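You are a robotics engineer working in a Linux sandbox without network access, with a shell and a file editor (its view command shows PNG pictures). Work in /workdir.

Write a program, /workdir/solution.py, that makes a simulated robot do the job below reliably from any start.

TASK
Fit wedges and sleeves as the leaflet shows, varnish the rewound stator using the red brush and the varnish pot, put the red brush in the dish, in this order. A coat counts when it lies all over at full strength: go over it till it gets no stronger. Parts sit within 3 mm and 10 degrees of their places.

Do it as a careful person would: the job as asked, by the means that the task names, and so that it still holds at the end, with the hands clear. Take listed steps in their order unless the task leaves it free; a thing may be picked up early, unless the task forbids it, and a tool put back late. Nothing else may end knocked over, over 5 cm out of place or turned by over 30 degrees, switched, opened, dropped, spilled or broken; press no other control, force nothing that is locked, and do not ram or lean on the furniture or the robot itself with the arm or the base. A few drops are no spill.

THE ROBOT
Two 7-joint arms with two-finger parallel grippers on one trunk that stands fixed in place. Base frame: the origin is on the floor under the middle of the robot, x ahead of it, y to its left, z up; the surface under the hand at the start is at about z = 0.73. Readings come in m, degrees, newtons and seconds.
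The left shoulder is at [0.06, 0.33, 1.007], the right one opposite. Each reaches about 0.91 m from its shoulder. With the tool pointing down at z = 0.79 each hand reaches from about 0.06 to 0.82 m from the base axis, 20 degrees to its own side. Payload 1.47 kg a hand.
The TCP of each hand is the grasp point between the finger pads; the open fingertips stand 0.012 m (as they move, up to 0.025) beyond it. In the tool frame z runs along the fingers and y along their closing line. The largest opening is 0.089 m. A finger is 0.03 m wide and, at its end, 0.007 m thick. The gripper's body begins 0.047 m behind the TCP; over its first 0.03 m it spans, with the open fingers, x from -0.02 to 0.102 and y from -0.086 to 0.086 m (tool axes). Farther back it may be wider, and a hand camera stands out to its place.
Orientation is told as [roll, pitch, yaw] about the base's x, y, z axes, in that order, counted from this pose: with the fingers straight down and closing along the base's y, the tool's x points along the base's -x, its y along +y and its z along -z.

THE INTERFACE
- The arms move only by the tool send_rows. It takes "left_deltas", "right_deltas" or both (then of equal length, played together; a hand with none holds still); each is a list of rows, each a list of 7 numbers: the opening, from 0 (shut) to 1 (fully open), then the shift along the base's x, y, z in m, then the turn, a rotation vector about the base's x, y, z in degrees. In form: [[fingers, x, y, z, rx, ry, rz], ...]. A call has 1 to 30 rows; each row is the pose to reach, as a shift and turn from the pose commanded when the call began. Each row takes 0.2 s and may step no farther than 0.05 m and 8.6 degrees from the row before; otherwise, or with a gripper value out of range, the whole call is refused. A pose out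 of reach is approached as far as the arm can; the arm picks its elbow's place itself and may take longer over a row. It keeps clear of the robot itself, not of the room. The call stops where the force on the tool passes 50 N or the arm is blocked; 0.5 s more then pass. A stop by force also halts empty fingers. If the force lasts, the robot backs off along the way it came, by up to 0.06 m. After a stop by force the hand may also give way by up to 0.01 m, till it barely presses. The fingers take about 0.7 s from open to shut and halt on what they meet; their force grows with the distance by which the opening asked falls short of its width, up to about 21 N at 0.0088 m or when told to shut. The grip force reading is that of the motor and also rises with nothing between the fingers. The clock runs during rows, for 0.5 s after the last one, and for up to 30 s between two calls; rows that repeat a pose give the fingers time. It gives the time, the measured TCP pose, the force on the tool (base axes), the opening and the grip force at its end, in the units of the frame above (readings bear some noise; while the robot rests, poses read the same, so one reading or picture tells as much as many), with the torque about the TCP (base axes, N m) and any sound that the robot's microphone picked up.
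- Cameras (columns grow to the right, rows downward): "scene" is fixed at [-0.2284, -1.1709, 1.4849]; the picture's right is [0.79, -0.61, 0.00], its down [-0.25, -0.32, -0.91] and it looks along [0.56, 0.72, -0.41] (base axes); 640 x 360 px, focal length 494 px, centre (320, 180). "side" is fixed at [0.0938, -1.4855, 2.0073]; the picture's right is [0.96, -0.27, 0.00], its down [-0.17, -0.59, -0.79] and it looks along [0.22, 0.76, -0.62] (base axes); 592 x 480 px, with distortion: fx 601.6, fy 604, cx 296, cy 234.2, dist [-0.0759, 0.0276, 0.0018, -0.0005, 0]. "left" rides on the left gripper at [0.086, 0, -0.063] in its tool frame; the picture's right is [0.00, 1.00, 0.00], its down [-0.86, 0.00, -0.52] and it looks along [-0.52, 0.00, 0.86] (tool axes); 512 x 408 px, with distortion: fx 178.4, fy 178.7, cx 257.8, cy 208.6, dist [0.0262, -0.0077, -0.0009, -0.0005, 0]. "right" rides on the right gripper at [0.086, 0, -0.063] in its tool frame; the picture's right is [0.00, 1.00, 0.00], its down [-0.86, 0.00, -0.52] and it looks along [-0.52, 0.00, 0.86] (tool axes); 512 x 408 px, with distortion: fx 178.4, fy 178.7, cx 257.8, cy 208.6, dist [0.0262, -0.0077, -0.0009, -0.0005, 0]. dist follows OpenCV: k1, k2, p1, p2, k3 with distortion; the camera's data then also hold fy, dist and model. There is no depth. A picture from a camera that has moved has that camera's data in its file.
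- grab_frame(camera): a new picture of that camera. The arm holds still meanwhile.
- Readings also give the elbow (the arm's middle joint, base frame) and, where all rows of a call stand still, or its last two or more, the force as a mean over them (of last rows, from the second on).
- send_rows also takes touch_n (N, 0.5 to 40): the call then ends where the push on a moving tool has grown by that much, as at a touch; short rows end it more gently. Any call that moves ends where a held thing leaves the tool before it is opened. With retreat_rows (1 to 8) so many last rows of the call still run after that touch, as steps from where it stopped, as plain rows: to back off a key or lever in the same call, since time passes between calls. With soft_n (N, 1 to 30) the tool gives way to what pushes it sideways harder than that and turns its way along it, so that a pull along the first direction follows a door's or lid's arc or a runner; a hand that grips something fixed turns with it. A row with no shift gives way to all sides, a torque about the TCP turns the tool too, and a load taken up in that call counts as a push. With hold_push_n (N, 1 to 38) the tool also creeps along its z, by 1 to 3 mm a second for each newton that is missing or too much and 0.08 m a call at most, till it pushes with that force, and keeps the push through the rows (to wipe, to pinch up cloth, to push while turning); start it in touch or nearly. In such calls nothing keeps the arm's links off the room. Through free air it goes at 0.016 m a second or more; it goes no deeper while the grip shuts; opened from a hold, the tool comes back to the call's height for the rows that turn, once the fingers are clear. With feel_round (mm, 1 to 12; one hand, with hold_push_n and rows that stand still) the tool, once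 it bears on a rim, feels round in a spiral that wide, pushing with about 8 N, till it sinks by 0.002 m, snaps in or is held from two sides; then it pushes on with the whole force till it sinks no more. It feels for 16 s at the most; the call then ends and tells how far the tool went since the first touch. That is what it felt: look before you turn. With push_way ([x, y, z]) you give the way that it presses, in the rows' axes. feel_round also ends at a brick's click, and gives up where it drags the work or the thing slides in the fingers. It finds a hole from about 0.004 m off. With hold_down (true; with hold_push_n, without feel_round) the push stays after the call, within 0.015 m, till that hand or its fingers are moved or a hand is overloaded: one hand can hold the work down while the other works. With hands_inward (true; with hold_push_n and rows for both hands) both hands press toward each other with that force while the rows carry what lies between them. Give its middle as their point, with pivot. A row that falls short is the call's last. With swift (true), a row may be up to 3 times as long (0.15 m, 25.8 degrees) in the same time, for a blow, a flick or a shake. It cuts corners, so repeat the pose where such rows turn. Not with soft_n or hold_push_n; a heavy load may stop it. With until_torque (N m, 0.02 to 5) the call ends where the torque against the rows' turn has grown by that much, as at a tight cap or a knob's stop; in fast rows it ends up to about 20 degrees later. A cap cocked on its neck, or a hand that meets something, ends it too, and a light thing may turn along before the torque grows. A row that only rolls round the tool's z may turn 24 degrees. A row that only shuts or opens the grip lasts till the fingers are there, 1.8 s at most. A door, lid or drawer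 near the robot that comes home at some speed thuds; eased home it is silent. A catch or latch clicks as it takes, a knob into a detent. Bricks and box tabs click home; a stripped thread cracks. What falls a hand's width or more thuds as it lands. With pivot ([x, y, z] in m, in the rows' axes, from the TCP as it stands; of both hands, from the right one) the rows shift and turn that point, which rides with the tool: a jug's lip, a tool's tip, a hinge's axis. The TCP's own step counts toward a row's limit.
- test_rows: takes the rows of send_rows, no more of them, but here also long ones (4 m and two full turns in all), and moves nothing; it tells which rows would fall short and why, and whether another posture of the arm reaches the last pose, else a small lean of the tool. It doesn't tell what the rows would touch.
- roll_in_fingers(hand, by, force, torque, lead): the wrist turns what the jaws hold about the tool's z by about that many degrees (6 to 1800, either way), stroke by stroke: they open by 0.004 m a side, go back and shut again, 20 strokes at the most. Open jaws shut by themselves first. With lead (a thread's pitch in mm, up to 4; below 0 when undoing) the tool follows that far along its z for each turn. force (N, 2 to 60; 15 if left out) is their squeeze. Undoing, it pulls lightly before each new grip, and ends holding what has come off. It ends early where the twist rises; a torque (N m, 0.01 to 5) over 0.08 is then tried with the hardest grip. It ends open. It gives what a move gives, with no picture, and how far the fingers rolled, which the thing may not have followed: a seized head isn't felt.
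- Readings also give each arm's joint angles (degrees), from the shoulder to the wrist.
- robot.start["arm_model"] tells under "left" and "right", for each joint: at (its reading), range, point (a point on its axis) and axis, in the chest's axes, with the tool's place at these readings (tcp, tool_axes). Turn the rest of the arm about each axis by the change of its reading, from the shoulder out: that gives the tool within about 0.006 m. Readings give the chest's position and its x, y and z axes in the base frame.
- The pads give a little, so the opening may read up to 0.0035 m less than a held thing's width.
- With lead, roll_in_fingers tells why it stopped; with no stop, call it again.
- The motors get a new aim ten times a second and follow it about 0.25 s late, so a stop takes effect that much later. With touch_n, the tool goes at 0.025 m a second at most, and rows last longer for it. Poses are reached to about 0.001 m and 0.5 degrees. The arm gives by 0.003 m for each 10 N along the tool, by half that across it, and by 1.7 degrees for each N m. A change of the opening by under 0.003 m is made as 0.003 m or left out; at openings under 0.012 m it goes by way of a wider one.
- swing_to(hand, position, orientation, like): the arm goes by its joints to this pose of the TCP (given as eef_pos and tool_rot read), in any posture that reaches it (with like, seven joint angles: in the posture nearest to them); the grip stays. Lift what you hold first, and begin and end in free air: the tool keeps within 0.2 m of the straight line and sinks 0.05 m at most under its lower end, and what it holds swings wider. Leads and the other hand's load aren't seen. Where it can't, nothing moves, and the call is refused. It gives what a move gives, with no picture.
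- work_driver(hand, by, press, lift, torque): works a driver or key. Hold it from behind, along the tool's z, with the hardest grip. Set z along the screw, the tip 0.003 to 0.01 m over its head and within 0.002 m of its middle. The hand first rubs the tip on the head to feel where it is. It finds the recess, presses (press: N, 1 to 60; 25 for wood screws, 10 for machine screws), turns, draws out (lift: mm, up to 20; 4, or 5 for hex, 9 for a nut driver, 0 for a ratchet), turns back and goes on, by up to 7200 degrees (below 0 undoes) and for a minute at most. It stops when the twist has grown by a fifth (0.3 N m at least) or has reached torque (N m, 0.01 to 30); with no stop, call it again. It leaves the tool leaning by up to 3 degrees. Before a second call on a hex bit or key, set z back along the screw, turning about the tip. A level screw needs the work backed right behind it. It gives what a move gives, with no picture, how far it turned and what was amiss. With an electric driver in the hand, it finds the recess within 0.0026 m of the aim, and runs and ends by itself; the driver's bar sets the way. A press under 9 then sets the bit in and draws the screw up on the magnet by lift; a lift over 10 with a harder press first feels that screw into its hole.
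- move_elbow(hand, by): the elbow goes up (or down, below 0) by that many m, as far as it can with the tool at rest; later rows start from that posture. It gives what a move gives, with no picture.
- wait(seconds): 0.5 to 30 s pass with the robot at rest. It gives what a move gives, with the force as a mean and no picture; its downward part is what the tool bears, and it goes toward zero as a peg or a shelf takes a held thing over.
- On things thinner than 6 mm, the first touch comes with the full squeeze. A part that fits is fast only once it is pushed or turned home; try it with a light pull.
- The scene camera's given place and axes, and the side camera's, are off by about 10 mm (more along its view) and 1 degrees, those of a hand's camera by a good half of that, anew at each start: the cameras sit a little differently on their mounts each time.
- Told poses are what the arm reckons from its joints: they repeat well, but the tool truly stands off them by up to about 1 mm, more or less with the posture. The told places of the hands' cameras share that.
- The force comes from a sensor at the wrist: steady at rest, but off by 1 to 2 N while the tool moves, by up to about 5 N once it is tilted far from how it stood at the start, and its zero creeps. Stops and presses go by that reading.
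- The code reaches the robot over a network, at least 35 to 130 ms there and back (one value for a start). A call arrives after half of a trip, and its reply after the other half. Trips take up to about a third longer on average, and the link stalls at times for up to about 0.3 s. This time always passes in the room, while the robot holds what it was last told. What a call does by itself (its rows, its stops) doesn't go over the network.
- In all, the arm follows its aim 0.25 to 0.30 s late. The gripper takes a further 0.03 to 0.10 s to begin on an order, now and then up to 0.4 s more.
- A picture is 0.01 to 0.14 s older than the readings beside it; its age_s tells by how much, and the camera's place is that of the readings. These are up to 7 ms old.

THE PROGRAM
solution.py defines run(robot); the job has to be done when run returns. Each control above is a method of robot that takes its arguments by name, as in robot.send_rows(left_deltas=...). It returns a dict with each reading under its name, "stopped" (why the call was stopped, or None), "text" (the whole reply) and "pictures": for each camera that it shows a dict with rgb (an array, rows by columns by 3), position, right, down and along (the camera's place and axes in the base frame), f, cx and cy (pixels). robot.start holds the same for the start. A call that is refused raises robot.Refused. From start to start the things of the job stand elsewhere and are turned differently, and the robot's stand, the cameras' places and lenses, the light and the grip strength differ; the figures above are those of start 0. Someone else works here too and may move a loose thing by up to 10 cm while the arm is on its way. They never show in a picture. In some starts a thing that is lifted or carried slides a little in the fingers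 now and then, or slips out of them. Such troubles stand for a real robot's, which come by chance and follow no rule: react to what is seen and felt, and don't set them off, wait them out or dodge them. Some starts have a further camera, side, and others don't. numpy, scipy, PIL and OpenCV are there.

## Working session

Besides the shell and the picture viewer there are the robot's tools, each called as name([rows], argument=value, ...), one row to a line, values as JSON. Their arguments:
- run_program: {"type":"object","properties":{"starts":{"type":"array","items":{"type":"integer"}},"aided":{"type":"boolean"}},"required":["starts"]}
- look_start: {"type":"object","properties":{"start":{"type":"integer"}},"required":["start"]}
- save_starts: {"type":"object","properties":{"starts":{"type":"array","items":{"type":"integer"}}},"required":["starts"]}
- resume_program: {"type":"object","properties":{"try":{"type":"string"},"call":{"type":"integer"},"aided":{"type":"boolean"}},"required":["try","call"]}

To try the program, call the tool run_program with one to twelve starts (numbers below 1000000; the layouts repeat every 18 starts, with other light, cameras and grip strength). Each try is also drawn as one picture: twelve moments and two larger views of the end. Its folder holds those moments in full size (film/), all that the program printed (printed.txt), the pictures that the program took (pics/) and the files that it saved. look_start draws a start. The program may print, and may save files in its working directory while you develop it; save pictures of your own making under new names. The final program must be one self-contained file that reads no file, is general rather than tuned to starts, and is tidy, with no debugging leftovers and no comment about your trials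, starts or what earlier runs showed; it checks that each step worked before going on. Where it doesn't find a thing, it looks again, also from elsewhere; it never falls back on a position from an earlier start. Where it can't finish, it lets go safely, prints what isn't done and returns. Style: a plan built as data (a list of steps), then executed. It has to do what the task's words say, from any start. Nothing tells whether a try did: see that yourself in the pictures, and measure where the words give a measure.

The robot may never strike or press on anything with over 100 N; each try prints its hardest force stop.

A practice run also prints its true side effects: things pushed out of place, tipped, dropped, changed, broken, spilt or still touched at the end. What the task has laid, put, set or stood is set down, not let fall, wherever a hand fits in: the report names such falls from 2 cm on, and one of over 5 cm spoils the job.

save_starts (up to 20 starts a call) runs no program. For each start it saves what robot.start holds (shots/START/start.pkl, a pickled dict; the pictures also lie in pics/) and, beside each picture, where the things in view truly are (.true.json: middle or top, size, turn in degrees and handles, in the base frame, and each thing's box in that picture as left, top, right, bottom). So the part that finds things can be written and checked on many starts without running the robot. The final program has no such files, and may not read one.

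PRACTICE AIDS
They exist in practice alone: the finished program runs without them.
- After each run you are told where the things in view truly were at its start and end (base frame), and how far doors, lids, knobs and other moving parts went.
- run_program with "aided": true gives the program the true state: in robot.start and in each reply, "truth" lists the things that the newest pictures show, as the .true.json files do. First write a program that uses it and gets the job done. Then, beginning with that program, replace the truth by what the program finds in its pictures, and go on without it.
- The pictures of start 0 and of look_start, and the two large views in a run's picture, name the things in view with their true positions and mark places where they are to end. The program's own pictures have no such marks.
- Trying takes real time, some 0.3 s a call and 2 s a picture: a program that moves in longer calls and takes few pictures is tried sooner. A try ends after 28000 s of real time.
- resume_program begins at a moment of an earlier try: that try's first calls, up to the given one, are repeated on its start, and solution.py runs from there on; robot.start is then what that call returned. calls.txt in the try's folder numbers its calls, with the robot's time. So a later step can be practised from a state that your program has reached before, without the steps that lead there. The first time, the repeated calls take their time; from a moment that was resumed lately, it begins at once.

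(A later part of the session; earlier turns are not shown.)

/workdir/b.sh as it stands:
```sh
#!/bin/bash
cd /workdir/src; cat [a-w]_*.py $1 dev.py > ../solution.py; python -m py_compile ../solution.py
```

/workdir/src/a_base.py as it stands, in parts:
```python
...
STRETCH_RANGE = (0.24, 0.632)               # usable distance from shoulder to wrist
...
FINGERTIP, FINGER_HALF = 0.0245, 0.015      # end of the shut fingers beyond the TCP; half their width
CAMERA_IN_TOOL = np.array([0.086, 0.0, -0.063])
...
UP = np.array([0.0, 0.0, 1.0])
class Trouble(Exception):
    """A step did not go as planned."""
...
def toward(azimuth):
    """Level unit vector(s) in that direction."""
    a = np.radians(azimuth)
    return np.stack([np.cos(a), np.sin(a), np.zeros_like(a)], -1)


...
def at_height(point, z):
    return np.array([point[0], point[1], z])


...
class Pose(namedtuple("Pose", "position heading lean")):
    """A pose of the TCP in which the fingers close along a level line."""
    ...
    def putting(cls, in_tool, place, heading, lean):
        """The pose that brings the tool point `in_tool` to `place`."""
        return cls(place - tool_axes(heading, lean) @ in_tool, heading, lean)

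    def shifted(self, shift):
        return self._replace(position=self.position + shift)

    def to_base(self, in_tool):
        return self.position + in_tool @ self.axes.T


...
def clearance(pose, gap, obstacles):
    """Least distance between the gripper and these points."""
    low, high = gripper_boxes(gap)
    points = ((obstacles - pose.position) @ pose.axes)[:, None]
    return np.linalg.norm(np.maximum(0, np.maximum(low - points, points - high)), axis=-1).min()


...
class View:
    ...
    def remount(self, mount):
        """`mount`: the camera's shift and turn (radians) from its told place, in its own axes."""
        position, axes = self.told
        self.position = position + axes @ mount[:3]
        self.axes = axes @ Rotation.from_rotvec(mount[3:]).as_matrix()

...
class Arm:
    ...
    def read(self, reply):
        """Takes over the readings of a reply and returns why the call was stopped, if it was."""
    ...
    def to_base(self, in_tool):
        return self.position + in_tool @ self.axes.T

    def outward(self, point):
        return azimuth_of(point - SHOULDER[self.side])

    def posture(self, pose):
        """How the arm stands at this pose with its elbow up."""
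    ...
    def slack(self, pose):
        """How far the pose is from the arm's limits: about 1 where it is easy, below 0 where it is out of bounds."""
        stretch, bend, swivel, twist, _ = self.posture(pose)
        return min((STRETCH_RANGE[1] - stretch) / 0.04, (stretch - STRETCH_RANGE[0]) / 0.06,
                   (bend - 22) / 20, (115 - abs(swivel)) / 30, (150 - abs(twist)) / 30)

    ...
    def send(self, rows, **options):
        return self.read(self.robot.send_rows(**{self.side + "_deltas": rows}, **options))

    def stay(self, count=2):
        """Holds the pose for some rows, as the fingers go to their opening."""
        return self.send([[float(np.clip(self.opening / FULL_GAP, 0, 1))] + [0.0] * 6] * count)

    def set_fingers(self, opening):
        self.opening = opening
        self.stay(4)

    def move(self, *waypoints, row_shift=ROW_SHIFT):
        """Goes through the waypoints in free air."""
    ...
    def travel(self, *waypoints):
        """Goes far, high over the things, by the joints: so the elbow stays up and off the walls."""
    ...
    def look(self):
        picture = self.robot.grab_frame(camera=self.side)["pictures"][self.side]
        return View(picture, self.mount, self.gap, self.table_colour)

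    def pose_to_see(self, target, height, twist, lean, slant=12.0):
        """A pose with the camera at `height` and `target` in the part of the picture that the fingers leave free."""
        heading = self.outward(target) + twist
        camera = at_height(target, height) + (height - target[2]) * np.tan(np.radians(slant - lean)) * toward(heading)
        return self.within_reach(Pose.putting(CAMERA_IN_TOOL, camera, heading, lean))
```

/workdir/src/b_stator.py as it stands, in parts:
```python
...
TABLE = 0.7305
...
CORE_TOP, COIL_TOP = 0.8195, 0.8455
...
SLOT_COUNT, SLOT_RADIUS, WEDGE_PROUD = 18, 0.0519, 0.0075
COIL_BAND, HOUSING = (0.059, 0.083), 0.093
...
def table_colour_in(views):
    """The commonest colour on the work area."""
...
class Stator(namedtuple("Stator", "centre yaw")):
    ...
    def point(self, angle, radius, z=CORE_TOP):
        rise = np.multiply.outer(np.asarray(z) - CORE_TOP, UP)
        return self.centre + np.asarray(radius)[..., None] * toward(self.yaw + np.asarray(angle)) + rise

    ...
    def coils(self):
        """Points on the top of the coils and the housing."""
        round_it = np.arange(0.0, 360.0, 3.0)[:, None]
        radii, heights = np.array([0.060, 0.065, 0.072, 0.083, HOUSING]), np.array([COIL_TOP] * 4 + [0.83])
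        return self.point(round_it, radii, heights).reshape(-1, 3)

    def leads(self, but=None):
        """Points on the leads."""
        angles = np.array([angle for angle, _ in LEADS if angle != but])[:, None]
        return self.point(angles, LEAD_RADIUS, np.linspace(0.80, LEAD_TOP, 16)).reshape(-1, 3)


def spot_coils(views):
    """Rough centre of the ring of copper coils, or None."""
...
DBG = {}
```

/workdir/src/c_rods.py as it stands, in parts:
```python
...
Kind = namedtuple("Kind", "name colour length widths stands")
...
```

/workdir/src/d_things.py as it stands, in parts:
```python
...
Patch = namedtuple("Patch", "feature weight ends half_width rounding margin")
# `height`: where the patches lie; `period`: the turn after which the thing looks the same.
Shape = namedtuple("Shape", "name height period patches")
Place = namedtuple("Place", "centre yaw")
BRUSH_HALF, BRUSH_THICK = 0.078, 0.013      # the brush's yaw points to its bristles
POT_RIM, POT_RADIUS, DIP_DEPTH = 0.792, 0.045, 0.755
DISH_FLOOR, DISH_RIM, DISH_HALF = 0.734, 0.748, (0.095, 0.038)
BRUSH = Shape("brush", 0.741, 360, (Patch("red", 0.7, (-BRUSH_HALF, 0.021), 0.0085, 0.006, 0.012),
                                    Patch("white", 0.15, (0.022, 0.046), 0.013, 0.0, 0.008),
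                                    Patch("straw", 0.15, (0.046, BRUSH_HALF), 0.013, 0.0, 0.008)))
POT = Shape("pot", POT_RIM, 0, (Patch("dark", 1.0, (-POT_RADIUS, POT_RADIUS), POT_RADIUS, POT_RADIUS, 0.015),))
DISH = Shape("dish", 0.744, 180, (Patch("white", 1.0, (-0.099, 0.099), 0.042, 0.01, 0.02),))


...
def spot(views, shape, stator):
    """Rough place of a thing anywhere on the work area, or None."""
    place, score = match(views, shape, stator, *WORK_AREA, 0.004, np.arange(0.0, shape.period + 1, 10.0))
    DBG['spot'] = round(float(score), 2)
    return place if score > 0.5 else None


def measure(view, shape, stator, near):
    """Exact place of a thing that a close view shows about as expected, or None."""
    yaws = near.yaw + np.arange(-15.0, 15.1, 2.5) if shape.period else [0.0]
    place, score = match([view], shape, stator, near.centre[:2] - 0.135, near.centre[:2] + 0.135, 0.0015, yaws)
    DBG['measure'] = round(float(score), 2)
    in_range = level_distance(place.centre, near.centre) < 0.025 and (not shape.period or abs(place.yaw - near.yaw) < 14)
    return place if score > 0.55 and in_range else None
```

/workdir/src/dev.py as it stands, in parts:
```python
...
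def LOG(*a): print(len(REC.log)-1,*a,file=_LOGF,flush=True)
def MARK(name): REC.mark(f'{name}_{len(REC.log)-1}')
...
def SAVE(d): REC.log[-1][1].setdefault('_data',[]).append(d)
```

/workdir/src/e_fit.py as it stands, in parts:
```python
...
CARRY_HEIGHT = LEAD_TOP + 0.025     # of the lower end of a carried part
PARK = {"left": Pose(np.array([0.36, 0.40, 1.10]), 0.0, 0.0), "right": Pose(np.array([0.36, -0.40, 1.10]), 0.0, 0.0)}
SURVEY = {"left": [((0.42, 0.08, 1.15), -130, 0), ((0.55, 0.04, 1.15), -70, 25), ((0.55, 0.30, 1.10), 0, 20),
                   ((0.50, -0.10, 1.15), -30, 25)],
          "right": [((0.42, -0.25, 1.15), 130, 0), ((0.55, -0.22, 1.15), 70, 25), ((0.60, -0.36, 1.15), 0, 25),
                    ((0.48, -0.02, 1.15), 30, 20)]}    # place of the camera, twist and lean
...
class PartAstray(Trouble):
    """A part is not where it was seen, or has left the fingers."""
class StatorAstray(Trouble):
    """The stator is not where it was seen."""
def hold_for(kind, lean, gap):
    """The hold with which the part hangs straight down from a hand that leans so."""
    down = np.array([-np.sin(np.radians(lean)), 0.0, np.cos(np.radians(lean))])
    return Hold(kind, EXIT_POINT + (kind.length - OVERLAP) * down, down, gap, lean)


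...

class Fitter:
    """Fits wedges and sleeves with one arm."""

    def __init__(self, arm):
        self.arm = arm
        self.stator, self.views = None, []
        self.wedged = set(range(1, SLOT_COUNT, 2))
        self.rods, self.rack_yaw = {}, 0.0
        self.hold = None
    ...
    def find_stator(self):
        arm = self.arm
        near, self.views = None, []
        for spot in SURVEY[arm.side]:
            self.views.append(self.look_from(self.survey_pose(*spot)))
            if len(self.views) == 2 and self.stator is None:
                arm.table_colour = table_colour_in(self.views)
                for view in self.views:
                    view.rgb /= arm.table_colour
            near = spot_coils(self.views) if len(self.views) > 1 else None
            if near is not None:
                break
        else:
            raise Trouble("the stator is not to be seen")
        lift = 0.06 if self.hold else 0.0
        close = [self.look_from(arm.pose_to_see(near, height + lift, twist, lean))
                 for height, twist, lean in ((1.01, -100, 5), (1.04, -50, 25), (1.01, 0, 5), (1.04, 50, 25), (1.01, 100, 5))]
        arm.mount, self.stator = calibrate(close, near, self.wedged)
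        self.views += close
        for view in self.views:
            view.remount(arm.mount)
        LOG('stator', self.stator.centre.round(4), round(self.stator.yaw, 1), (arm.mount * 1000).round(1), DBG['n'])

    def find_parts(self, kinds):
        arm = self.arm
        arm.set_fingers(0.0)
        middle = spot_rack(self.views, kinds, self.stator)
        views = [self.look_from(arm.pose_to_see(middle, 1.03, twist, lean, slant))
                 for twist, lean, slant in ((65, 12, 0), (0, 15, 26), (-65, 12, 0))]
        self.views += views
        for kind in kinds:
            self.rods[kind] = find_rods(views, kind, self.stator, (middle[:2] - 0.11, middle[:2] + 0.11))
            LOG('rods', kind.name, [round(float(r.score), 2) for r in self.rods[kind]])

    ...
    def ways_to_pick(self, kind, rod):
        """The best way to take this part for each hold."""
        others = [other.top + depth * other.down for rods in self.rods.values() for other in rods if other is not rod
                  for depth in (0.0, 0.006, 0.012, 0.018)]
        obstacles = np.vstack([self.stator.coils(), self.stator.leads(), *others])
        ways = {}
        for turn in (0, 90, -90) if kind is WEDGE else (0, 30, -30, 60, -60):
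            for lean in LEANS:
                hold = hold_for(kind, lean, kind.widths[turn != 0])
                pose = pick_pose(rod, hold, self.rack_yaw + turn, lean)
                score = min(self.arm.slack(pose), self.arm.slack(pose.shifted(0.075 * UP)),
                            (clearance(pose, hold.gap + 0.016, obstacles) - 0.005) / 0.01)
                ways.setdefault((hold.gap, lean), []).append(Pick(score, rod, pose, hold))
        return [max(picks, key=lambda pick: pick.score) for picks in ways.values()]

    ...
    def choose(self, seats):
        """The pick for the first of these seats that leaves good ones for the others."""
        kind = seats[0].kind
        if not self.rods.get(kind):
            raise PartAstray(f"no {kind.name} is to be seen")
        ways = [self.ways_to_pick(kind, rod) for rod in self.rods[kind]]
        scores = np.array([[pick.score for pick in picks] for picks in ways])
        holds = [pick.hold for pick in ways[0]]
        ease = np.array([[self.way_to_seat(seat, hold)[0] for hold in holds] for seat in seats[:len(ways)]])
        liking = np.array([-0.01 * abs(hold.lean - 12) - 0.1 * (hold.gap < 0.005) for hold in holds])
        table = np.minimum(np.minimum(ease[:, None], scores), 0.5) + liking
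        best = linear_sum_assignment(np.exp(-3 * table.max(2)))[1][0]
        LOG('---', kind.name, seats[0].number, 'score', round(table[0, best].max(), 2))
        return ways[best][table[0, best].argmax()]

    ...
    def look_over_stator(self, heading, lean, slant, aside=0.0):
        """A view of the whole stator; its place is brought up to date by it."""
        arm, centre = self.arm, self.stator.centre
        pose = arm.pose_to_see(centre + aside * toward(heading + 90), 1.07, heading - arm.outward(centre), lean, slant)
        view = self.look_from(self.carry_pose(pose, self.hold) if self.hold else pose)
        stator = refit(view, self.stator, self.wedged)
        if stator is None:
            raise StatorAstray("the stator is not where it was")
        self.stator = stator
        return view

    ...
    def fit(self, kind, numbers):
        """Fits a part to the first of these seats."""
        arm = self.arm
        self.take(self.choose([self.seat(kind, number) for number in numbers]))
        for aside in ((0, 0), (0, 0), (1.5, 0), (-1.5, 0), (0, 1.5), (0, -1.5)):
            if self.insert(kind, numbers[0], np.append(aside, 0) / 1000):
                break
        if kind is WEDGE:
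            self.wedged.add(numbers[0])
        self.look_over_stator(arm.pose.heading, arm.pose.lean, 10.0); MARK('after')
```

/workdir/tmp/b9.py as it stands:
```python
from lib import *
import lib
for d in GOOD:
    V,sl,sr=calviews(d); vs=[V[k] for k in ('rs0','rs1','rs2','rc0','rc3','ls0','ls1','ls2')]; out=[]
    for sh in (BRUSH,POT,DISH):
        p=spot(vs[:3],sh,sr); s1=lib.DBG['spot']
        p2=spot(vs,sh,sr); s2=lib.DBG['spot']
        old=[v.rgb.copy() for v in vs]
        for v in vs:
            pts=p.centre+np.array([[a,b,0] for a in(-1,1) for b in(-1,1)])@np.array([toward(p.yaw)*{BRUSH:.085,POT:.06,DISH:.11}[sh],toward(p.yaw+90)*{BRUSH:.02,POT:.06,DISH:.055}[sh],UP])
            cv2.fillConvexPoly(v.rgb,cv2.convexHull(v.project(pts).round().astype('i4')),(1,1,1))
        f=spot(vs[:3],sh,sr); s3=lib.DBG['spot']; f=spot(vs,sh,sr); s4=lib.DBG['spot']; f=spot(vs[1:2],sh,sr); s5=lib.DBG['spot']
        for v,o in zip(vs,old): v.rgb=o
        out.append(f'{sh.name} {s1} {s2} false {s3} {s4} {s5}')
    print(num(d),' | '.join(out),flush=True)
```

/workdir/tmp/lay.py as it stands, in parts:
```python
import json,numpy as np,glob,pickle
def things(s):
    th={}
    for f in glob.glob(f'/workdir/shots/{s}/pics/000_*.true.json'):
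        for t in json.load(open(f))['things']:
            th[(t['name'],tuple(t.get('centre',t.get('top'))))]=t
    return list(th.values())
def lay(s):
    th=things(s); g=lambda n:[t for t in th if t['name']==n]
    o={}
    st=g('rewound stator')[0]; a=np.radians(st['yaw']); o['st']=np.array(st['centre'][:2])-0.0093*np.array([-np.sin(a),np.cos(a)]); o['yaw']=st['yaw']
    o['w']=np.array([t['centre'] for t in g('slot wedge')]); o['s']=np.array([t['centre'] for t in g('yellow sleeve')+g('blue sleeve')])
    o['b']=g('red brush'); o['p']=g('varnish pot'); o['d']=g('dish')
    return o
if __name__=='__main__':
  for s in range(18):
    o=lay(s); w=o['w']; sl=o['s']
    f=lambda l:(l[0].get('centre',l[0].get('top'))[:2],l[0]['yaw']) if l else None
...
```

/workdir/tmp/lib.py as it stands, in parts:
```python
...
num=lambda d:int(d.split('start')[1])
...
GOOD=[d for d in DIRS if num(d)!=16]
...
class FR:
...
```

```bash
cd /workdir; python - <<'E'
p='/workdir/src/d_things.py'; s=open(p).read()
s=s.replace('''POT = Shape("pot", POT_RIM, 0, (Patch("dark", 1.0, (-POT_RADIUS, POT_RADIUS), POT_RADIUS, POT_RADIUS, 0.015),))''',
'''POT = Shape("pot", POT_RIM, 0, tuple(Patch(feature, 0.5, (-POT_RADIUS, POT_RADIUS), POT_RADIUS, POT_RADIUS, 0.015)
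                                     for feature in ("dark", "straw")))''')
open(p,'w').write(s)
E
cd tmp; sed -i 's/for sh in (BRUSH,POT,DISH):/for sh in (POT,):/; s/out.append(f.{sh.name} {s1} {s2} false {s3} {s4} {s5}.)/measure(V["rp"],sh,sr,p); out.append(f"{sh.name} {s1} {s2} false {s3} {s4} {s5} close {lib.DBG[chr(109)+chr(101)+chr(97)+chr(115)+chr(117)+chr(114)+chr(101)]}")/' b9.py; python b9.py
```

```text
0 pot 0.87 0.89 false 0.53 0.51 0.53 close 0.8
1 pot 0.9 0.9 false 0.62 0.44 0.5 close 0.89
2 pot 0.87 0.88 false 0.42 0.44 0.38 close 0.87
3 pot 0.89 0.91 false 0.5 0.45 0.39 close 0.65
5 pot 0.9 0.9 false 0.51 0.48 0.5 close 0.63
6 pot 0.88 0.9 false 0.51 0.45 0.44 close 0.63
7 pot 0.91 0.93 false 0.44 0.51 0.48 close 0.9
8 pot 0.9 0.89 false 0.4 0.45 0.47 close 0.82
9 pot 0.9 0.91 false 0.48 0.44 0.48 close 0.62
11 pot 0.87 0.88 false 0.39 0.4 0.37 close 0.67
12 pot 0.83 0.85 false 0.44 0.56 0.58 close 0.82
13 pot 0.89 0.91 false 0.5 0.54 0.5 close 0.85
17 pot 0.91 0.9 false 0.46 0.45 0.42 close 0.89
```

```bash
cd /workdir; python - <<'E'
p='/workdir/src/a_base.py'; s=open(p).read()
s=s.replace('''        return min((STRETCH_RANGE[1] - stretch) / 0.04, (stretch - STRETCH_RANGE[0]) / 0.06,
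                   (bend - 22) / 20, (115 - abs(swivel)) / 30, (150 - abs(twist)) / 30)''','''        return min((STRETCH_RANGE[1] + 0.008 - stretch) / 0.035, (stretch - STRETCH_RANGE[0] + 0.015) / 0.06,
                   (bend - 14) / 22, (124 - abs(swivel)) / 30, (170 - abs(twist)) / 42)''')
open(p,'w').write(s)
p='/workdir/src/e_fit.py'; s=open(p).read()
s=s.replace("table = np.minimum(np.minimum(ease[:, None], scores), 0.5) + liking","table = np.minimum(np.minimum(ease[:, None], scores), 0.8) + liking")
s=s.replace("obstacles) - 0.005) / 0.01)","obstacles) - 0.003) / 0.009)")
open(p,'w').write(s)
E
cd tmp; cat > b10.py <<'E'
from lib import *
R=Arm(FR,'right')
def tipof(g): 
    d=np.array([-np.cos(np.radians(g)),0,np.sin(np.radians(g))])
    return np.array([0,0,0.018])+d*0.128
D={int(num(d)):d for d in GOOD}
for s in range(18):
    o=lay(s); C=np.append(o['st'],COIL_TOP); P=at_height(o['p'][0]['centre'],0.755)
    b=o['b'][0]; B=at_height(b['centre'],0.755); y=b['yaw']; G=B-0.05*toward(y)
    out=[]
    for g in (0,10,20):
        t=tipof(g); le=90-g
        pk=max((min(R.slack(Pose(G+z*UP,y+180+dv,-g)) for z in (0,.05))-abs(dv)*.01,dv) for dv in (0,6,-6,12,-12))
        hs=R.outward(C)+np.arange(10,90,5.)
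        sc=[min(R.slack(Pose.putting(t,C+.07*toward(a),h,le)) for a in range(0,360,30)) for h in hs]; k=np.argmax(sc)
        hp=R.outward(P)+np.arange(10,90,5.)
        sp=[min(R.slack(Pose.putting(t,P+z*UP,h,le)) for z in (0,.06,.17)) for h in hp]; j=np.argmax(sp)
        far=R.posture(Pose.putting(t,C+.07*toward(R.outward(C)),hs[k],le))
        out.append(f'g{g}: pick {pk[0]:.2f}@{pk[1]} paint {sc[k]:.2f}@{10+5*k} ({far.stretch:.3f} b{far.bend:.0f} sw{far.swivel:.0f} tw{far.twist:.0f}) pot {sp[j]:.1f}@{10+5*j}')
    print(s,' | '.join(out))
E
python b10.py
```

```text
0 g0: pick 0.34@0 paint 0.59@85 (0.556 b107 sw75 tw132) pot 0.7@85 | g10: pick 0.91@0 paint 0.68@85 (0.553 b101 sw69 tw130) pot 0.8@85 | g20: pick 1.47@0 paint 0.87@50 (0.416 b62 sw88 tw130) pot 0.8@85
1 g0: pick 1.46@0 paint 0.71@80 (0.596 b102 sw82 tw125) pot 0.8@55 | g10: pick 1.51@0 paint 0.80@80 (0.594 b97 sw74 tw122) pot 0.9@55 | g20: pick 0.23@0 paint 0.91@65 (0.533 b76 sw75 tw122) pot 1.2@50
2 g0: pick 0.73@0 paint 0.27@45 (0.620 b62 sw106 tw123) pot 0.6@50 | g10: pick 0.74@12 paint 0.49@45 (0.621 b56 sw94 tw114) pot 0.8@50 | g20: pick 1.03@12 paint 0.68@40 (0.615 b46 sw84 tw104) pot 1.0@40
3 g0: pick 0.83@0 paint 0.09@40 (0.625 b56 sw110 tw123) pot 0.9@80 | g10: pick 0.46@12 paint 0.33@40 (0.627 b50 sw96 tw113) pot 1.0@80 | g20: pick 0.46@12 paint 0.47@30 (0.618 b33 sw87 tw105) pot 1.0@80
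4 g0: pick 0.44@0 paint 0.71@80 (0.595 b102 sw82 tw125) pot 0.9@85 | g10: pick 0.87@0 paint 0.80@80 (0.592 b97 sw74 tw122) pot 0.9@85 | g20: pick 1.38@12 paint 0.91@60 (0.513 b70 sw79 tw123) pot 1.0@85
5 g0: pick 0.96@0 paint 0.74@70 (0.598 b92 sw89 tw123) pot 0.2@85 | g10: pick 1.60@0 paint 0.86@70 (0.597 b86 sw81 tw119) pot 0.3@85 | g20: pick 2.26@0 paint 0.99@70 (0.598 b81 sw72 tw114) pot 0.4@55
6 g0: pick 0.57@0 paint 0.72@75 (0.592 b97 sw85 tw125) pot 0.7@85 | g10: pick 0.91@0 paint 0.82@75 (0.590 b92 sw77 tw122) pot 0.7@85 | g20: pick 1.39@12 paint 0.94@75 (0.590 b87 sw69 tw117) pot 0.8@85
7 g0: pick 1.17@0 paint 0.74@75 (0.601 b97 sw85 tw123) pot 0.9@75 | g10: pick 1.88@0 paint 0.84@75 (0.599 b92 sw78 tw120) pot 1.0@75 | g20: pick 1.92@-12 paint 0.96@75 (0.599 b87 sw69 tw116) pot 1.1@75
8 g0: pick 0.98@0 paint 0.74@80 (0.606 b102 sw82 tw123) pot 0.9@60 | g10: pick 1.13@-12 paint 0.82@80 (0.604 b97 sw75 tw120) pot 1.0@60 | g20: pick 1.50@-12 paint 0.93@75 (0.583 b86 sw69 tw118) pot 1.1@60
9 g0: pick 0.34@0 paint 0.74@70 (0.600 b92 sw89 tw123) pot 0.7@85 | g10: pick 0.03@12 paint 0.86@70 (0.598 b86 sw81 tw119) pot 0.7@85 | g20: pick 0.19@12 paint 1.00@70 (0.599 b81 sw72 tw114) pot 0.8@85
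10 g0: pick 0.23@0 paint 0.73@80 (0.604 b102 sw82 tw123) pot 0.6@85 | g10: pick -0.34@0 paint 0.82@80 (0.602 b97 sw75 tw121) pot 0.7@85 | g20: pick -0.26@0 paint 0.92@70 (0.561 b81 sw72 tw120) pot 0.7@85
11 g0: pick 0.75@0 paint 0.46@50 (0.620 b68 sw102 tw121) pot 0.8@85 | g10: pick 1.21@0 paint 0.57@45 (0.607 b57 sw96 tw117) pot 0.8@85 | g20: pick 1.76@12 paint 0.81@45 (0.612 b52 sw82 tw106) pot 0.9@85
12 g0: pick 0.55@0 paint 0.60@85 (0.560 b107 sw75 tw132) pot 0.8@85 | g10: pick 0.41@12 paint 0.68@85 (0.557 b101 sw69 tw129) pot 0.8@85 | g20: pick 0.62@12 paint 0.87@50 (0.419 b62 sw88 tw130) pot 0.9@85
13 g0: pick 0.89@0 paint 0.71@85 (0.603 b107 sw79 tw124) pot 0.8@85 | g10: pick 1.53@0 paint 0.78@85 (0.600 b102 sw72 tw122) pot 0.8@85 | g20: pick 2.17@0 paint 0.89@55 (0.482 b66 sw83 tw125) pot 0.9@85
14 g0: pick 0.44@0 paint 0.72@75 (0.592 b97 sw85 tw125) pot 0.6@85 | g10: pick 1.07@0 paint 0.82@75 (0.590 b92 sw77 tw122) pot 0.7@85 | g20: pick 1.68@0 paint 0.94@75 (0.590 b87 sw69 tw117) pot 0.7@85
15 g0: pick 0.39@0 paint 0.70@85 (0.600 b107 sw79 tw125) pot 0.9@80 | g10: pick 0.76@0 paint 0.77@85 (0.597 b102 sw71 tw123) pot 1.0@80 | g20: pick 1.24@12 paint 0.89@50 (0.462 b61 sw88 tw127) pot 1.0@80
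16 g0: pick 0.10@-12 paint 0.72@80 (0.599 b102 sw82 tw124) pot 0.9@80 | g10: pick -0.34@0 paint 0.81@80 (0.597 b97 sw75 tw121) pot 1.0@80 | g20: pick -0.25@0 paint 0.91@65 (0.537 b76 sw75 tw121) pot 1.0@75
17 g0: pick 1.03@0 paint 0.73@60 (0.596 b81 sw96 tw124) pot 0.9@80 | g10: pick 1.73@0 paint 0.87@60 (0.596 b75 sw87 tw119) pot 1.0@80 | g20: pick 2.44@0 paint 1.05@60 (0.599 b70 sw77 tw111) pot 1.0@75
```

```bash
cd /workdir; python - <<'E'
p='/workdir/src/d_things.py'; s=open(p).read()
s=s.replace('''# `height`: where the patches lie; `period`: the turn after which the thing looks the same.
Shape = namedtuple("Shape", "name height period patches")''','''# `height`: where the patches lie; `period`: the turn after which the thing looks the same; `least`: the score it needs.
Shape = namedtuple("Shape", "name height period least patches")''')
s=s.replace('''BRUSH = Shape("brush", 0.741, 360, (Patch("red", 0.7, (-BRUSH_HALF, 0.021), 0.0085, 0.006, 0.012),
                                    Patch("white", 0.15, (0.022, 0.046), 0.013, 0.0, 0.008),
                                    Patch("straw", 0.15, (0.046, BRUSH_HALF), 0.013, 0.0, 0.008)))
POT = Shape("pot", POT_RIM, 0, tuple(Patch(feature, 0.5, (-POT_RADIUS, POT_RADIUS), POT_RADIUS, POT_RADIUS, 0.015)
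                                     for feature in ("dark", "straw")))
DISH = Shape("dish", 0.744, 180, (''','''BRUSH = Shape("brush", 0.741, 360, 0.55, (Patch("red", 0.7, (-BRUSH_HALF, 0.021), 0.0085, 0.006, 0.012),
                                          Patch("white", 0.15, (0.022, 0.046), 0.013, 0.0, 0.008),
                                          Patch("straw", 0.15, (0.046, BRUSH_HALF), 0.013, 0.0, 0.008)))
POT = Shape("pot", POT_RIM, 0, 0.68, tuple(Patch(feature, 0.5, (-POT_RADIUS, POT_RADIUS), POT_RADIUS, POT_RADIUS, 0.015)
                                           for feature in ("dark", "straw")))
DISH = Shape("dish", 0.744, 180, 0.64, (''')
s=s.replace("return place if score > 0.5 else None","return place if score > shape.least else None")
s=s.replace("return place if score > 0.55 and in_range else None","return place if score > 0.75 * shape.least and in_range else None")
open(p,'w').write(s)

p='/workdir/src/e_fit.py'; s=open(p).read()
a=s.index('class Fitter:'); b=s.index('    def find_parts')
s=s[:a]+'''class Bench:
    """What is known of the things on the table."""

    def __init__(self):
        self.stator = None
        self.wedged = set(range(1, SLOT_COUNT, 2))


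class Worker:
    """One arm with its camera."""

    def __init__(self, arm, bench):
        self.arm, self.bench = arm, bench
        self.views, self.hold = [], None

    @property
    def stator(self):
        return self.bench.stator

    def look_from(self, pose):
        self.arm.travel(pose)
        return self.arm.look()

    def survey(self):
        """Looks over the table from one place after another, and gives the views so far from the second on."""
        arm, self.views = self.arm, []
        for camera, twist, lean in SURVEY[arm.side]:
            heading = arm.outward(np.array(camera)) + twist
            self.views.append(self.look_from(Pose.putting(CAMERA_IN_TOOL, np.array(camera), heading, lean)))
            if len(self.views) == 2 and np.all(arm.table_colour == 1):
                arm.table_colour = table_colour_in(self.views)
                for view in self.views:
                    view.rgb /= arm.table_colour
            if len(self.views) > 1:
                yield self.views

    def calibrate(self, near):
        """Finds the camera's mount, and returns the stator's place."""
        arm = self.arm
        lift = 0.06 if self.hold else 0.0
        close = [self.look_from(arm.pose_to_see(near, height + lift, twist, lean))
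                 for height, twist, lean in ((1.01, -100, 5), (1.04, -50, 25), (1.01, 0, 5), (1.04, 50, 25), (1.01, 100, 5))]
        arm.mount, stator = calibrate(close, near, self.bench.wedged)
        self.views += close
        for view in self.views:
            view.remount(arm.mount)
        LOG('stator', arm.side, stator.centre.round(4), round(stator.yaw, 1), (arm.mount * 1000).round(1), DBG['n'])
        return stator


class Fitter(Worker):
    """Fits wedges and sleeves."""

    def __init__(self, arm, bench):
        super().__init__(arm, bench)
        self.rods, self.rack_yaw = {}, 0.0

    def find_stator(self):
        for views in self.survey():
            near = spot_coils(views)
            if near is not None:
                self.bench.stator = self.calibrate(near)
                return
        raise Trouble("the stator is not to be seen")

'''+s[b:]
s=s.replace("self.wedged)","self.bench.wedged)").replace("self.wedged.add","self.bench.wedged.add").replace("self.stator = stator","self.bench.stator = stator")
open(p,'w').write(s)
E
cat > src/f_paint.py <<'E'


# ---------------------------------------------------------- working the brush
HANDLE = Kind("brush", "red", 2 * BRUSH_HALF, (0.018, BRUSH_THICK), None)
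GRIP_BEHIND, PAD = 0.050, np.array([0.002, 0.0, 0.019])    # the grip: behind the brush's middle, and in the tool
STATION = np.array([0.50, -0.30, 1.08])                    # where the hand turns with the brush, over everything
PAINT_PUSH = 1.6    # in newtons; the brush would turn in the fingers under a harder push


def low_grip(place, floor, heading, lean):
    """The pose with the pads over that place and the fingertips just off the floor."""
    pose = Pose.putting(PAD, place, heading, lean)
    drop = FINGERTIP * np.cos(np.radians(lean)) + FINGER_HALF * abs(np.sin(np.radians(lean)))
    return pose._replace(position=at_height(pose.position, floor + 0.002 + drop))


def brush_hold(length, lean):
    """The hold with the tip that far from the pads, straight below them when the hand leans so."""
    hold = hold_for(HANDLE, lean, HANDLE.widths[0])
    return hold._replace(tip=PAD + length * hold.down)


class Painter(Worker):
    """Varnishes the coils."""

    def __init__(self, arm, bench):
        super().__init__(arm, bench)
        self.places = {}

    def obstacles(self):
        round_it = np.arange(0.0, 360.0, 8.0)
        housing = self.stator.point(round_it[:, None], HOUSING, np.linspace(TABLE, 0.83, 8)).reshape(-1, 3)
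        points = [self.stator.coils(), self.stator.leads(), housing]
        if POT in self.places:
            rim = self.places[POT].centre + POT_RADIUS * toward(round_it)
            points += [rim - depth * UP for depth in (0.0, 0.02, 0.04)]
        return np.vstack(points)

    def ease(self, poses, gap):
        """How easy the worst of these poses is for the arm and for the room round the hand."""
        obstacles = self.obstacles()
        return min(min(self.arm.slack(pose), clearance(pose, gap, obstacles) / 0.012) for pose in poses)

    def find(self, *shapes):
        """Looks for these things all over the table."""
        for shape in shapes:
            self.places.pop(shape, None)
        for views in self.survey():
            for shape in set(shapes) - set(self.places):
                place = spot(views, shape, self.stator)
                LOG('spot', shape.name, DBG['spot'], place and (place.centre.round(3), round(place.yaw)))
                if place:
                    self.places[shape] = place
            if set(shapes) <= set(self.places):
                return
        raise Trouble("not to be seen: " + ", ".join(shape.name for shape in shapes if shape not in self.places))

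    def confirm(self, view, shape):
        """Brings the place of a thing up to date by a close view."""
        place = measure(view, shape, self.stator, self.places[shape]); MARK(shape.name)
        LOG('measure', shape.name, DBG['measure'], place and (place.centre.round(4), round(place.yaw, 1)))
        if place is None:
            raise PartAstray(f"the {shape.name} is not where it was")
        self.places[shape] = place

    def upright(self, hold, points, tilts):
        """The easiest heading and lean with which the tip gets to all these points."""
        outward = self.arm.outward(points[0])
        options = [(min(0.6, self.ease([Pose.putting(hold.tip, point, outward + turn, hold.lean + tilt) for point in points],
                                       hold.gap)) - 0.001 * abs(turn - 55) - 0.02 * abs(tilt), outward + turn, hold.lean + tilt)
                   for turn in range(25, 111, 5) for tilt in tilts]
        LOG('upright', np.round(max(options), 2))
        return max(options)[1:]

    def turn_to(self, heading, lean):
        """Turns the hand over the things, by way of poses in which the wrist stays bent."""
        pose = self.arm.pose
        self.arm.travel(pose._replace(position=at_height(pose.position, STATION[2])), Pose(STATION, pose.heading, 0.0),
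                        Pose(STATION, heading, 0.0), Pose(STATION, heading, lean))

    def way_to_grip(self):
        brush = self.places[BRUSH]
        grip = brush.centre - GRIP_BEHIND * toward(brush.yaw)
        options = []
        for lean in (0, -10, -20):
            for askew in (0, 6, -6, 12, -12):
                pose = low_grip(grip, TABLE, brush.yaw + 180 + askew, lean)
                ease = min(0.6, self.ease([pose, pose.shifted(0.05 * UP)], 0.045))
                options.append((ease - 0.01 * lean - 0.02 * abs(askew), pose))
        return max(options, key=lambda option: option[0])[1]

    def take_brush(self):
        arm = self.arm
        pose = self.way_to_grip()
        arm.set_fingers(0.045)
        self.turn_to(pose.heading, pose.lean)
        arm.travel(pose._replace(position=at_height(pose.position, 0.97)), pose.shifted(0.11 * UP))
        arm.move(pose.shifted(0.04 * UP))
        self.confirm(arm.look(), BRUSH)
        brush = self.places[BRUSH]
        pose = low_grip(brush.centre - GRIP_BEHIND * toward(brush.yaw), TABLE, pose.heading, pose.lean)
        arm.move(pose.shifted(0.02 * UP), pose.shifted(0.003 * UP), row_shift=0.01)
        arm.move(pose)
        arm.set_fingers(0.0)
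        LOG('grip', round(pose.lean), arm.gap)
        if abs(arm.gap - HANDLE.widths[0]) > 0.003:
            arm.set_fingers(0.045)
            arm.move(pose.shifted(0.11 * UP))
            raise PartAstray("the brush is not in the fingers")
        self.hold = brush_hold(GRIP_BEHIND + BRUSH_HALF, 90.0 + pose.lean)
        arm.move(pose.shifted(0.02 * UP), pose.shifted(0.11 * UP), row_shift=0.02)
        arm.look(); MARK('held'); LOG('held', BTRUE(arm, self.hold))
        self.turn_to(*self.upright(self.hold, self.dip_points(), (0, -10, -20)))

    def dip_points(self):
        return [at_height(self.places[POT].centre, z) for z in (DIP_DEPTH, POT_RIM + 0.02, CARRY_HEIGHT)]

    def go_to_pot(self):
        """Holds the brush over the pot, and returns the pose in which it is dipped."""
        arm, hold, points = self.arm, self.hold, self.dip_points()
        way = self.upright(hold, points, (0, -10, -20))
        arm.travel(Pose.putting(hold.tip, points[2] + 0.01 * UP, *way), Pose.putting(hold.tip, points[1] + 0.02 * UP, *way))
        return Pose.putting(hold.tip, points[0], *way)

    def dip(self):
        arm = self.arm
        pose = self.go_to_pot()
        arm.look(); MARK('overpot')
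        arm.move(pose, row_shift=0.012)
        arm.stay(3)
        arm.move(pose.shifted(0.055 * UP), row_shift=0.012)
        arm.stay(5)
        arm.look(); MARK('dipped'); LOG('dipped', BTRUE(arm, self.hold))
        arm.travel(pose.shifted((CARRY_HEIGHT + 0.01 - DIP_DEPTH) * UP))

    def touch_down(self):
        """Lowers the tip onto the coil by millimetres. Returns the force that was read in free air."""
        arm = self.arm
        arm.stay(4)
        free = arm.force
        for _ in range(22):
            arm.send([[0.0, 0.0, 0.0, -0.001, 0.0, 0.0, 0.0]] * 2)
            if arm.force[2] - free[2] > 0.8:
                short = arm.to_base(self.hold.tip)[2] - COIL_TOP
                LOG('touch', _, round(short * 1000, 1), free, arm.force)
                self.hold = self.hold._replace(tip=self.hold.tip + short * self.hold.down)
                return free
        raise StatorAstray("the brush does not meet the coil")

    def stroke(self, start, span, radius):
        """Draws the brush along an arc of the coils."""
        arm, stator = self.arm, self.stator
        points = stator.point(start + np.linspace(0.0, span, int(abs(span) / 4) + 1), radius, COIL_TOP)
        heading, lean = self.upright(self.hold, points[::8], (0, 5, 10))
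        down = Pose.putting(self.hold.tip, points[0], heading, lean)
        arm.travel(down.shifted((CARRY_HEIGHT + 0.01 - COIL_TOP) * UP))
        arm.move(down.shifted(0.008 * UP), row_shift=0.015)
        arm.look(); MARK('hover')
        free = self.touch_down()
        # The force reading is off in a leaning hand, but less so along a line that leans its way.
        ways = [np.sin(slant) * toward(heading) - np.cos(slant) * UP for slant in np.radians([0, 10, 20, 30, 40])]
        way = next((way for way in ways if -free @ way - PAINT_PUSH * way[2] >= 1.0), ways[-1])
        push = max(1.0, -free @ way - PAINT_PUSH * way[2])
        for first in range(0, len(points) - 1, 30):
            rows = [[0.0, *(point - points[first]).tolist(), 0.0, 0.0, 0.0] for point in points[first + 1:first + 31]]
            stopped = arm.send(rows, hold_push_n=float(push), push_way=way.tolist())
            LOG('arc', way[2].round(2), round(push, 1), stopped, (arm.force - free).round(1),
                ((arm.to_base(self.hold.tip) - points[min(first + 30, len(points) - 1)]) * 1000).round(1))
        pose = arm.pose
        arm.move(pose.shifted(0.01 * UP), pose.shifted((CARRY_HEIGHT + 0.01 - COIL_TOP) * UP), row_shift=0.02)
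        arm.look(); MARK('painted'); LOG('painted', BTRUE(arm, self.hold))

    def way_to_lay(self):
        """The poses by which the brush, tip first, comes to lie in the dish."""
        dish, hold = self.places[DISH], self.hold
        length = np.linalg.norm(hold.tip - PAD)
        options = []
        for heading in dish.yaw + np.array([0, 180])[:, None] + [0, 6, -6]:
            for heading, askew in zip(heading, (0, 6, 6)):
                for slope in (4, 12, 20, 30, 40, 50):
                    tip = dish.centre - BRUSH_HALF * toward(heading)
                    flat = low_grip(tip + length * toward(heading), DISH_FLOOR, heading, slope + hold.lean - 90)
                    poses = [flat.shifted(length * ((np.cos(s) - 1) * toward(heading) + np.sin(s) * UP))
                             for s in np.radians(np.linspace(slope, 0, slope // 2 + 1))]
                    ease = min(0.6, self.ease([poses[0].shifted(0.03 * UP), flat], 0.036))
                    options.append((ease - 0.004 * slope - 0.02 * askew, poses))
        LOG('lay', round(max(o[0] for o in options), 2))
        return max(options, key=lambda option: option[0])[1]

    def lay_brush(self):
        arm = self.arm
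        poses = self.way_to_lay()
        first = poses[0]
        self.turn_to(first.heading, first.lean)
        arm.travel(first._replace(position=at_height(first.position, 1.0)), first.shifted(0.10 * UP))
        arm.look(); MARK('overdish')
        arm.move(first.shifted(0.015 * UP), row_shift=0.02)
        arm.move(first, *poses[1:], row_shift=0.004)
        LOG('laid', round(first.lean), arm.force, BTRUE(arm, self.hold))
        arm.set_fingers(0.036)
        self.hold = None
        arm.move(poses[-1].shifted(0.02 * UP), poses[-1].shifted(0.11 * UP), row_shift=0.02)
        arm.look(); MARK('laid')
E
cat >> src/dev.py <<'E'
def BTRUE(arm,hold):
    """true brush against the believed hold: centre offset (along, pivot side, y) in mm and pivot in degrees"""
    if not REC.truth: return ''
    arm.stay(1)
    ts=[t for t in REC.truth if t['name']=='red brush']
    if not ts: return 'true:none'
    t=ts[0]; mid=arm.to_base(hold.tip-hold.down*BRUSH_HALF); e=(t['centre']-mid)@arm.axes*1000
    side=np.array([hold.down[2],0,-hold.down[0]]); SAVE(dict(hold=tuple(hold[1:]),true=t))
    return f"along {e@hold.down:.1f} side {e@side:.1f} y {e[1]:.1f} tilt {t['tilt']} expect {arm.pose.lean+90-hold.lean:.0f}"
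E
cat > src/x_run2.py <<'E'
def run(robot):
    L=Arm(robot,'left'); R=Arm(robot,'right'); R.set_fingers(0); L.set_fingers(0)
    R.travel(PARK['right'])
    B=Bench(); F=Fitter(L,B); P=Painter(R,B); F.find_stator()
    def insp():
        F.look_from(L.pose_to_see(B.stator.centre,1.06,0,12)); MARK('coat'); L.travel(PARK['left'])
    insp()
    P.find(BRUSH,POT,DISH)
    try: P.calibrate(B.stator.centre)
    except Trouble as e: LOG(e)
    for sh in (POT,DISH): P.confirm(P.look_from(R.pose_to_see(P.places[sh].centre,1.06,40,10)),sh)
    P.take_brush()
    for a,s,r in ((0,240,.070),(180,240,.070),(90,-240,.066),(270,-240,.074)):
        P.dip(); P.stroke(a,s,r); P.go_to_pot(); insp()
    P.lay_brush()
    R.travel(PARK['right'])
E
./b.sh x_run2.py
```

```text
(no output)
```

run_program(starts=[0,3,16], aided=true)

```text
start 0: the program ran to its end; ended at 218 s after 172 calls; force stops 0; side effects: rw brush was dropped, not set down; picture: runs/024_start0/film.png
truly, at the start (base frame, m): slot wedge middle [0.538, 0.231, 0.768], turned 0.0 degrees; slot wedge middle [0.538, 0.195, 0.768], turned 0.0 degrees; slot wedge middle [0.578, 0.231, 0.768], turned 0.0 degrees; yellow sleeve middle [0.4, 0.249, 0.761], turned -90.0 degrees; blue sleeve middle [0.4, 0.177, 0.761], turned -90.0 degrees; yellow sleeve middle [0.4, 0.213, 0.761], turned -90.0 degrees; blue sleeve middle [0.4, 0.141, 0.761], turned -90.0 degrees; red brush middle [0.381, -0.341, 0.737], turned 135.0 degrees; rewound stator middle [0.454, -0.025, 0.812], turned -162.0 degrees; varnish pot middle [0.621, -0.261, 0.761], turned -121.0 degrees; dish top [0.6, -0.409, 0.734], turned -106.0 degrees
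truly, at the end (base frame, m): slot wedge middle [0.492, 0.231, 0.768], turned 0.0 degrees; slot wedge middle [0.492, 0.195, 0.768], turned 0.0 degrees; slot wedge middle [0.49, 0.16, 0.767], turned 0.0 degrees; slot wedge middle [0.538, 0.231, 0.768], turned 0.0 degrees; slot wedge middle [0.538, 0.195, 0.768], turned 0.0 degrees; slot wedge middle [0.539, 0.159, 0.767], turned 0.0 degrees; slot wedge middle [0.578, 0.231, 0.768], turned 0.0 degrees; slot wedge middle [0.578, 0.195, 0.768], turned 0.0 degrees; slot wedge middle [0.579, 0.159, 0.767], turned 0.0 degrees; yellow sleeve middle [0.4, 0.249, 0.761], turned -90.0 degrees; blue sleeve middle [0.4, 0.177, 0.761], turned -90.0 degrees; yellow sleeve middle [0.4, 0.213, 0.761], turned -90.0 degrees; blue sleeve middle [0.4, 0.141, 0.761], turned -90.0 degrees; red brush middle [0.546, 0.084, 0.741], turned -24.0 degrees; rewound stator middle [0.454, -0.025, 0.812], turned -162.0 degrees; varnish pot middle [0.621, -0.261, 0.761], turned -121.0 degrees
CRASH <run_path>.StatorAstray: the brush does not meet the coil

start 3: the program ran to its end; ended at 413 s after 278 calls; force stops 0; side effects: none; picture: runs/024_start3/film.png
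truly, at the start (base frame, m): slot wedge middle [0.592, 0.381, 0.768], turned 0.0 degrees; slot wedge middle [0.592, 0.345, 0.768], turned 0.0 degrees; slot wedge middle [0.592, 0.309, 0.768], turned 0.0 degrees; slot wedge middle [0.638, 0.381, 0.768], turned 0.0 degrees; slot wedge middle [0.638, 0.345, 0.768], turned 0.0 degrees; slot wedge middle [0.638, 0.309, 0.768], turned 0.0 degrees; slot wedge middle [0.678, 0.381, 0.768], turned 0.0 degrees; slot wedge middle [0.678, 0.345, 0.768], turned 0.0 degrees; slot wedge middle [0.672, 0.309, 0.768], turned 0.0 degrees; yellow sleeve middle [0.5, 0.399, 0.761], turned -90.0 degrees; blue sleeve middle [0.5, 0.327, 0.761], turned -90.0 degrees; yellow sleeve middle [0.5, 0.363, 0.761], turned -90.0 degrees; blue sleeve middle [0.5, 0.291, 0.761], turned -90.0 degrees; red brush middle [0.536, -0.098, 0.737], turned 71.0 degrees; rewound stator middle [0.657, 0.174, 0.812], turned -179.0 degrees; varnish pot middle [0.666, -0.105, 0.761], turned 18.0 degrees
truly, at the end (base frame, m): slot wedge middle [0.592, 0.381, 0.768], turned 0.0 degrees; slot wedge middle [0.592, 0.345, 0.768], turned 0.0 degrees; slot wedge middle [0.592, 0.309, 0.768], turned 0.0 degrees; slot wedge middle [0.638, 0.381, 0.768], turned 0.0 degrees; slot wedge middle [0.638, 0.345, 0.768], turned 0.0 degrees; slot wedge middle [0.638, 0.309, 0.768], turned 0.0 degrees; slot wedge middle [0.678, 0.381, 0.768], turned 0.0 degrees; slot wedge middle [0.678, 0.345, 0.768], turned 0.0 degrees; slot wedge middle [0.672, 0.309, 0.768], turned 0.0 degrees; yellow sleeve middle [0.5, 0.399, 0.761], turned -90.0 degrees; blue sleeve middle [0.5, 0.327, 0.761], turned -90.0 degrees; yellow sleeve middle [0.5, 0.363, 0.761], turned -90.0 degrees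; blue sleeve middle [0.5, 0.291, 0.761], turned -90.0 degrees; red brush middle [0.709, -0.25, 0.741], turned -160.0 degrees; rewound stator middle [0.657, 0.174, 0.812], turned -179.0 degrees; varnish pot middle [0.666, -0.105, 0.761], turned 18.0 degrees
solution.py:1117: UserWarning: Gimbal lock detected. Setting third angle to zero since it is not possible to uniquely determine all angles.
  self.turn_to(*self.upright(self.hold, self.dip_points(), (0, -10, -20)))
solution.py:1131: UserWarning: Gimbal lock detected. Setting third angle to zero since it is not possible to uniquely determine all angles.
  pose = self.go_to_pot()
solution.py:1221: UserWarning: Gimbal lock detected. Setting third angle to zero since it is not possible to uniquely determine all angles.
  P.dip(); P.stroke(a,s,r); P.go_to_pot(); insp()
solution.py:1198: UserWarning: Gimbal lock detected. Setting third angle to zero since it is not possible to uniquely determine all angles.
  self.turn_to(first.heading, first.lean)

start 16: the program ran to its end; ended at 220 s after 171 calls; force stops 0; side effects: rw brush is still touched; picture: runs/024_start16/film.png
truly, at the start (base frame, m): slot wedge middle [0.542, 0.181, 0.768], turned 0.0 degrees; slot wedge middle [0.542, 0.145, 0.768], turned 0.0 degrees; slot wedge middle [0.542, 0.109, 0.768], turned 0.0 degrees; slot wedge middle [0.588, 0.181, 0.768], turned 0.0 degrees; slot wedge middle [0.588, 0.145, 0.768], turned 0.0 degrees; slot wedge middle [0.588, 0.109, 0.768], turned 0.0 degrees; slot wedge middle [0.628, 0.181, 0.768], turned 0.0 degrees; slot wedge middle [0.628, 0.145, 0.768], turned 0.0 degrees; slot wedge middle [0.622, 0.109, 0.768], turned 0.0 degrees; yellow sleeve middle [0.45, 0.199, 0.761],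 turned -90.0 degrees; blue sleeve middle [0.45, 0.127, 0.761], turned -90.0 degrees; yellow sleeve middle [0.45, 0.163, 0.761], turned -90.0 degrees; blue sleeve middle [0.45, 0.091, 0.761], turned -90.0 degrees; red brush middle [0.478, -0.283, 0.737], turned 0.0 degrees; rewound stator middle [0.604, -0.104, 0.812], turned -115.0 degrees; varnish pot middle [0.713, -0.327, 0.761], turned -171.0 degrees
truly, at the end (base frame, m): slot wedge middle [0.542, 0.181, 0.768], turned 0.0 degrees; slot wedge middle [0.542, 0.145, 0.768], turned 0.0 degrees; slot wedge middle [0.542, 0.109, 0.768], turned 0.0 degrees; slot wedge middle [0.588, 0.181, 0.768], turned 0.0 degrees; slot wedge middle [0.588, 0.145, 0.768], turned 0.0 degrees; slot wedge middle [0.588, 0.109, 0.768], turned 0.0 degrees; slot wedge middle [0.628, 0.181, 0.768], turned 0.0 degrees; slot wedge middle [0.628, 0.145, 0.768], turned 0.0 degrees; slot wedge middle [0.622, 0.109, 0.768], turned 0.0 degrees; yellow sleeve middle [0.45, 0.199, 0.761], turned -90.0 degrees; blue sleeve middle [0.45, 0.127, 0.761], turned -90.0 degrees; yellow sleeve middle [0.45, 0.163, 0.761], turned -90.0 degrees; blue sleeve middle [0.45, 0.091, 0.761], turned -90.0 degrees; red brush middle [0.621, -0.044, 0.911], turned -90.0 degrees; rewound stator middle [0.604, -0.104, 0.812], turned -115.0 degrees; varnish pot middle [0.713, -0.327, 0.761], turned -171.0 degrees
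solution.py:1117: UserWarning: Gimbal lock detected. Setting third angle to zero since it is not possible to uniquely determine all angles.
  self.turn_to(*self.upright(self.hold, self.dip_points(), (0, -10, -20)))
solution.py:1131: UserWarning: Gimbal lock detected. Setting third angle to zero since it is not possible to uniquely determine all angles.
  pose = self.go_to_pot()
solution.py:1221: UserWarning: Gimbal lock detected. Setting third angle to zero since it is not possible to uniquely determine all angles.
  P.dip(); P.stroke(a,s,r); P.go_to_pot(); insp()
CRASH <run_path>.StatorAstray: the brush does not meet the coil
```

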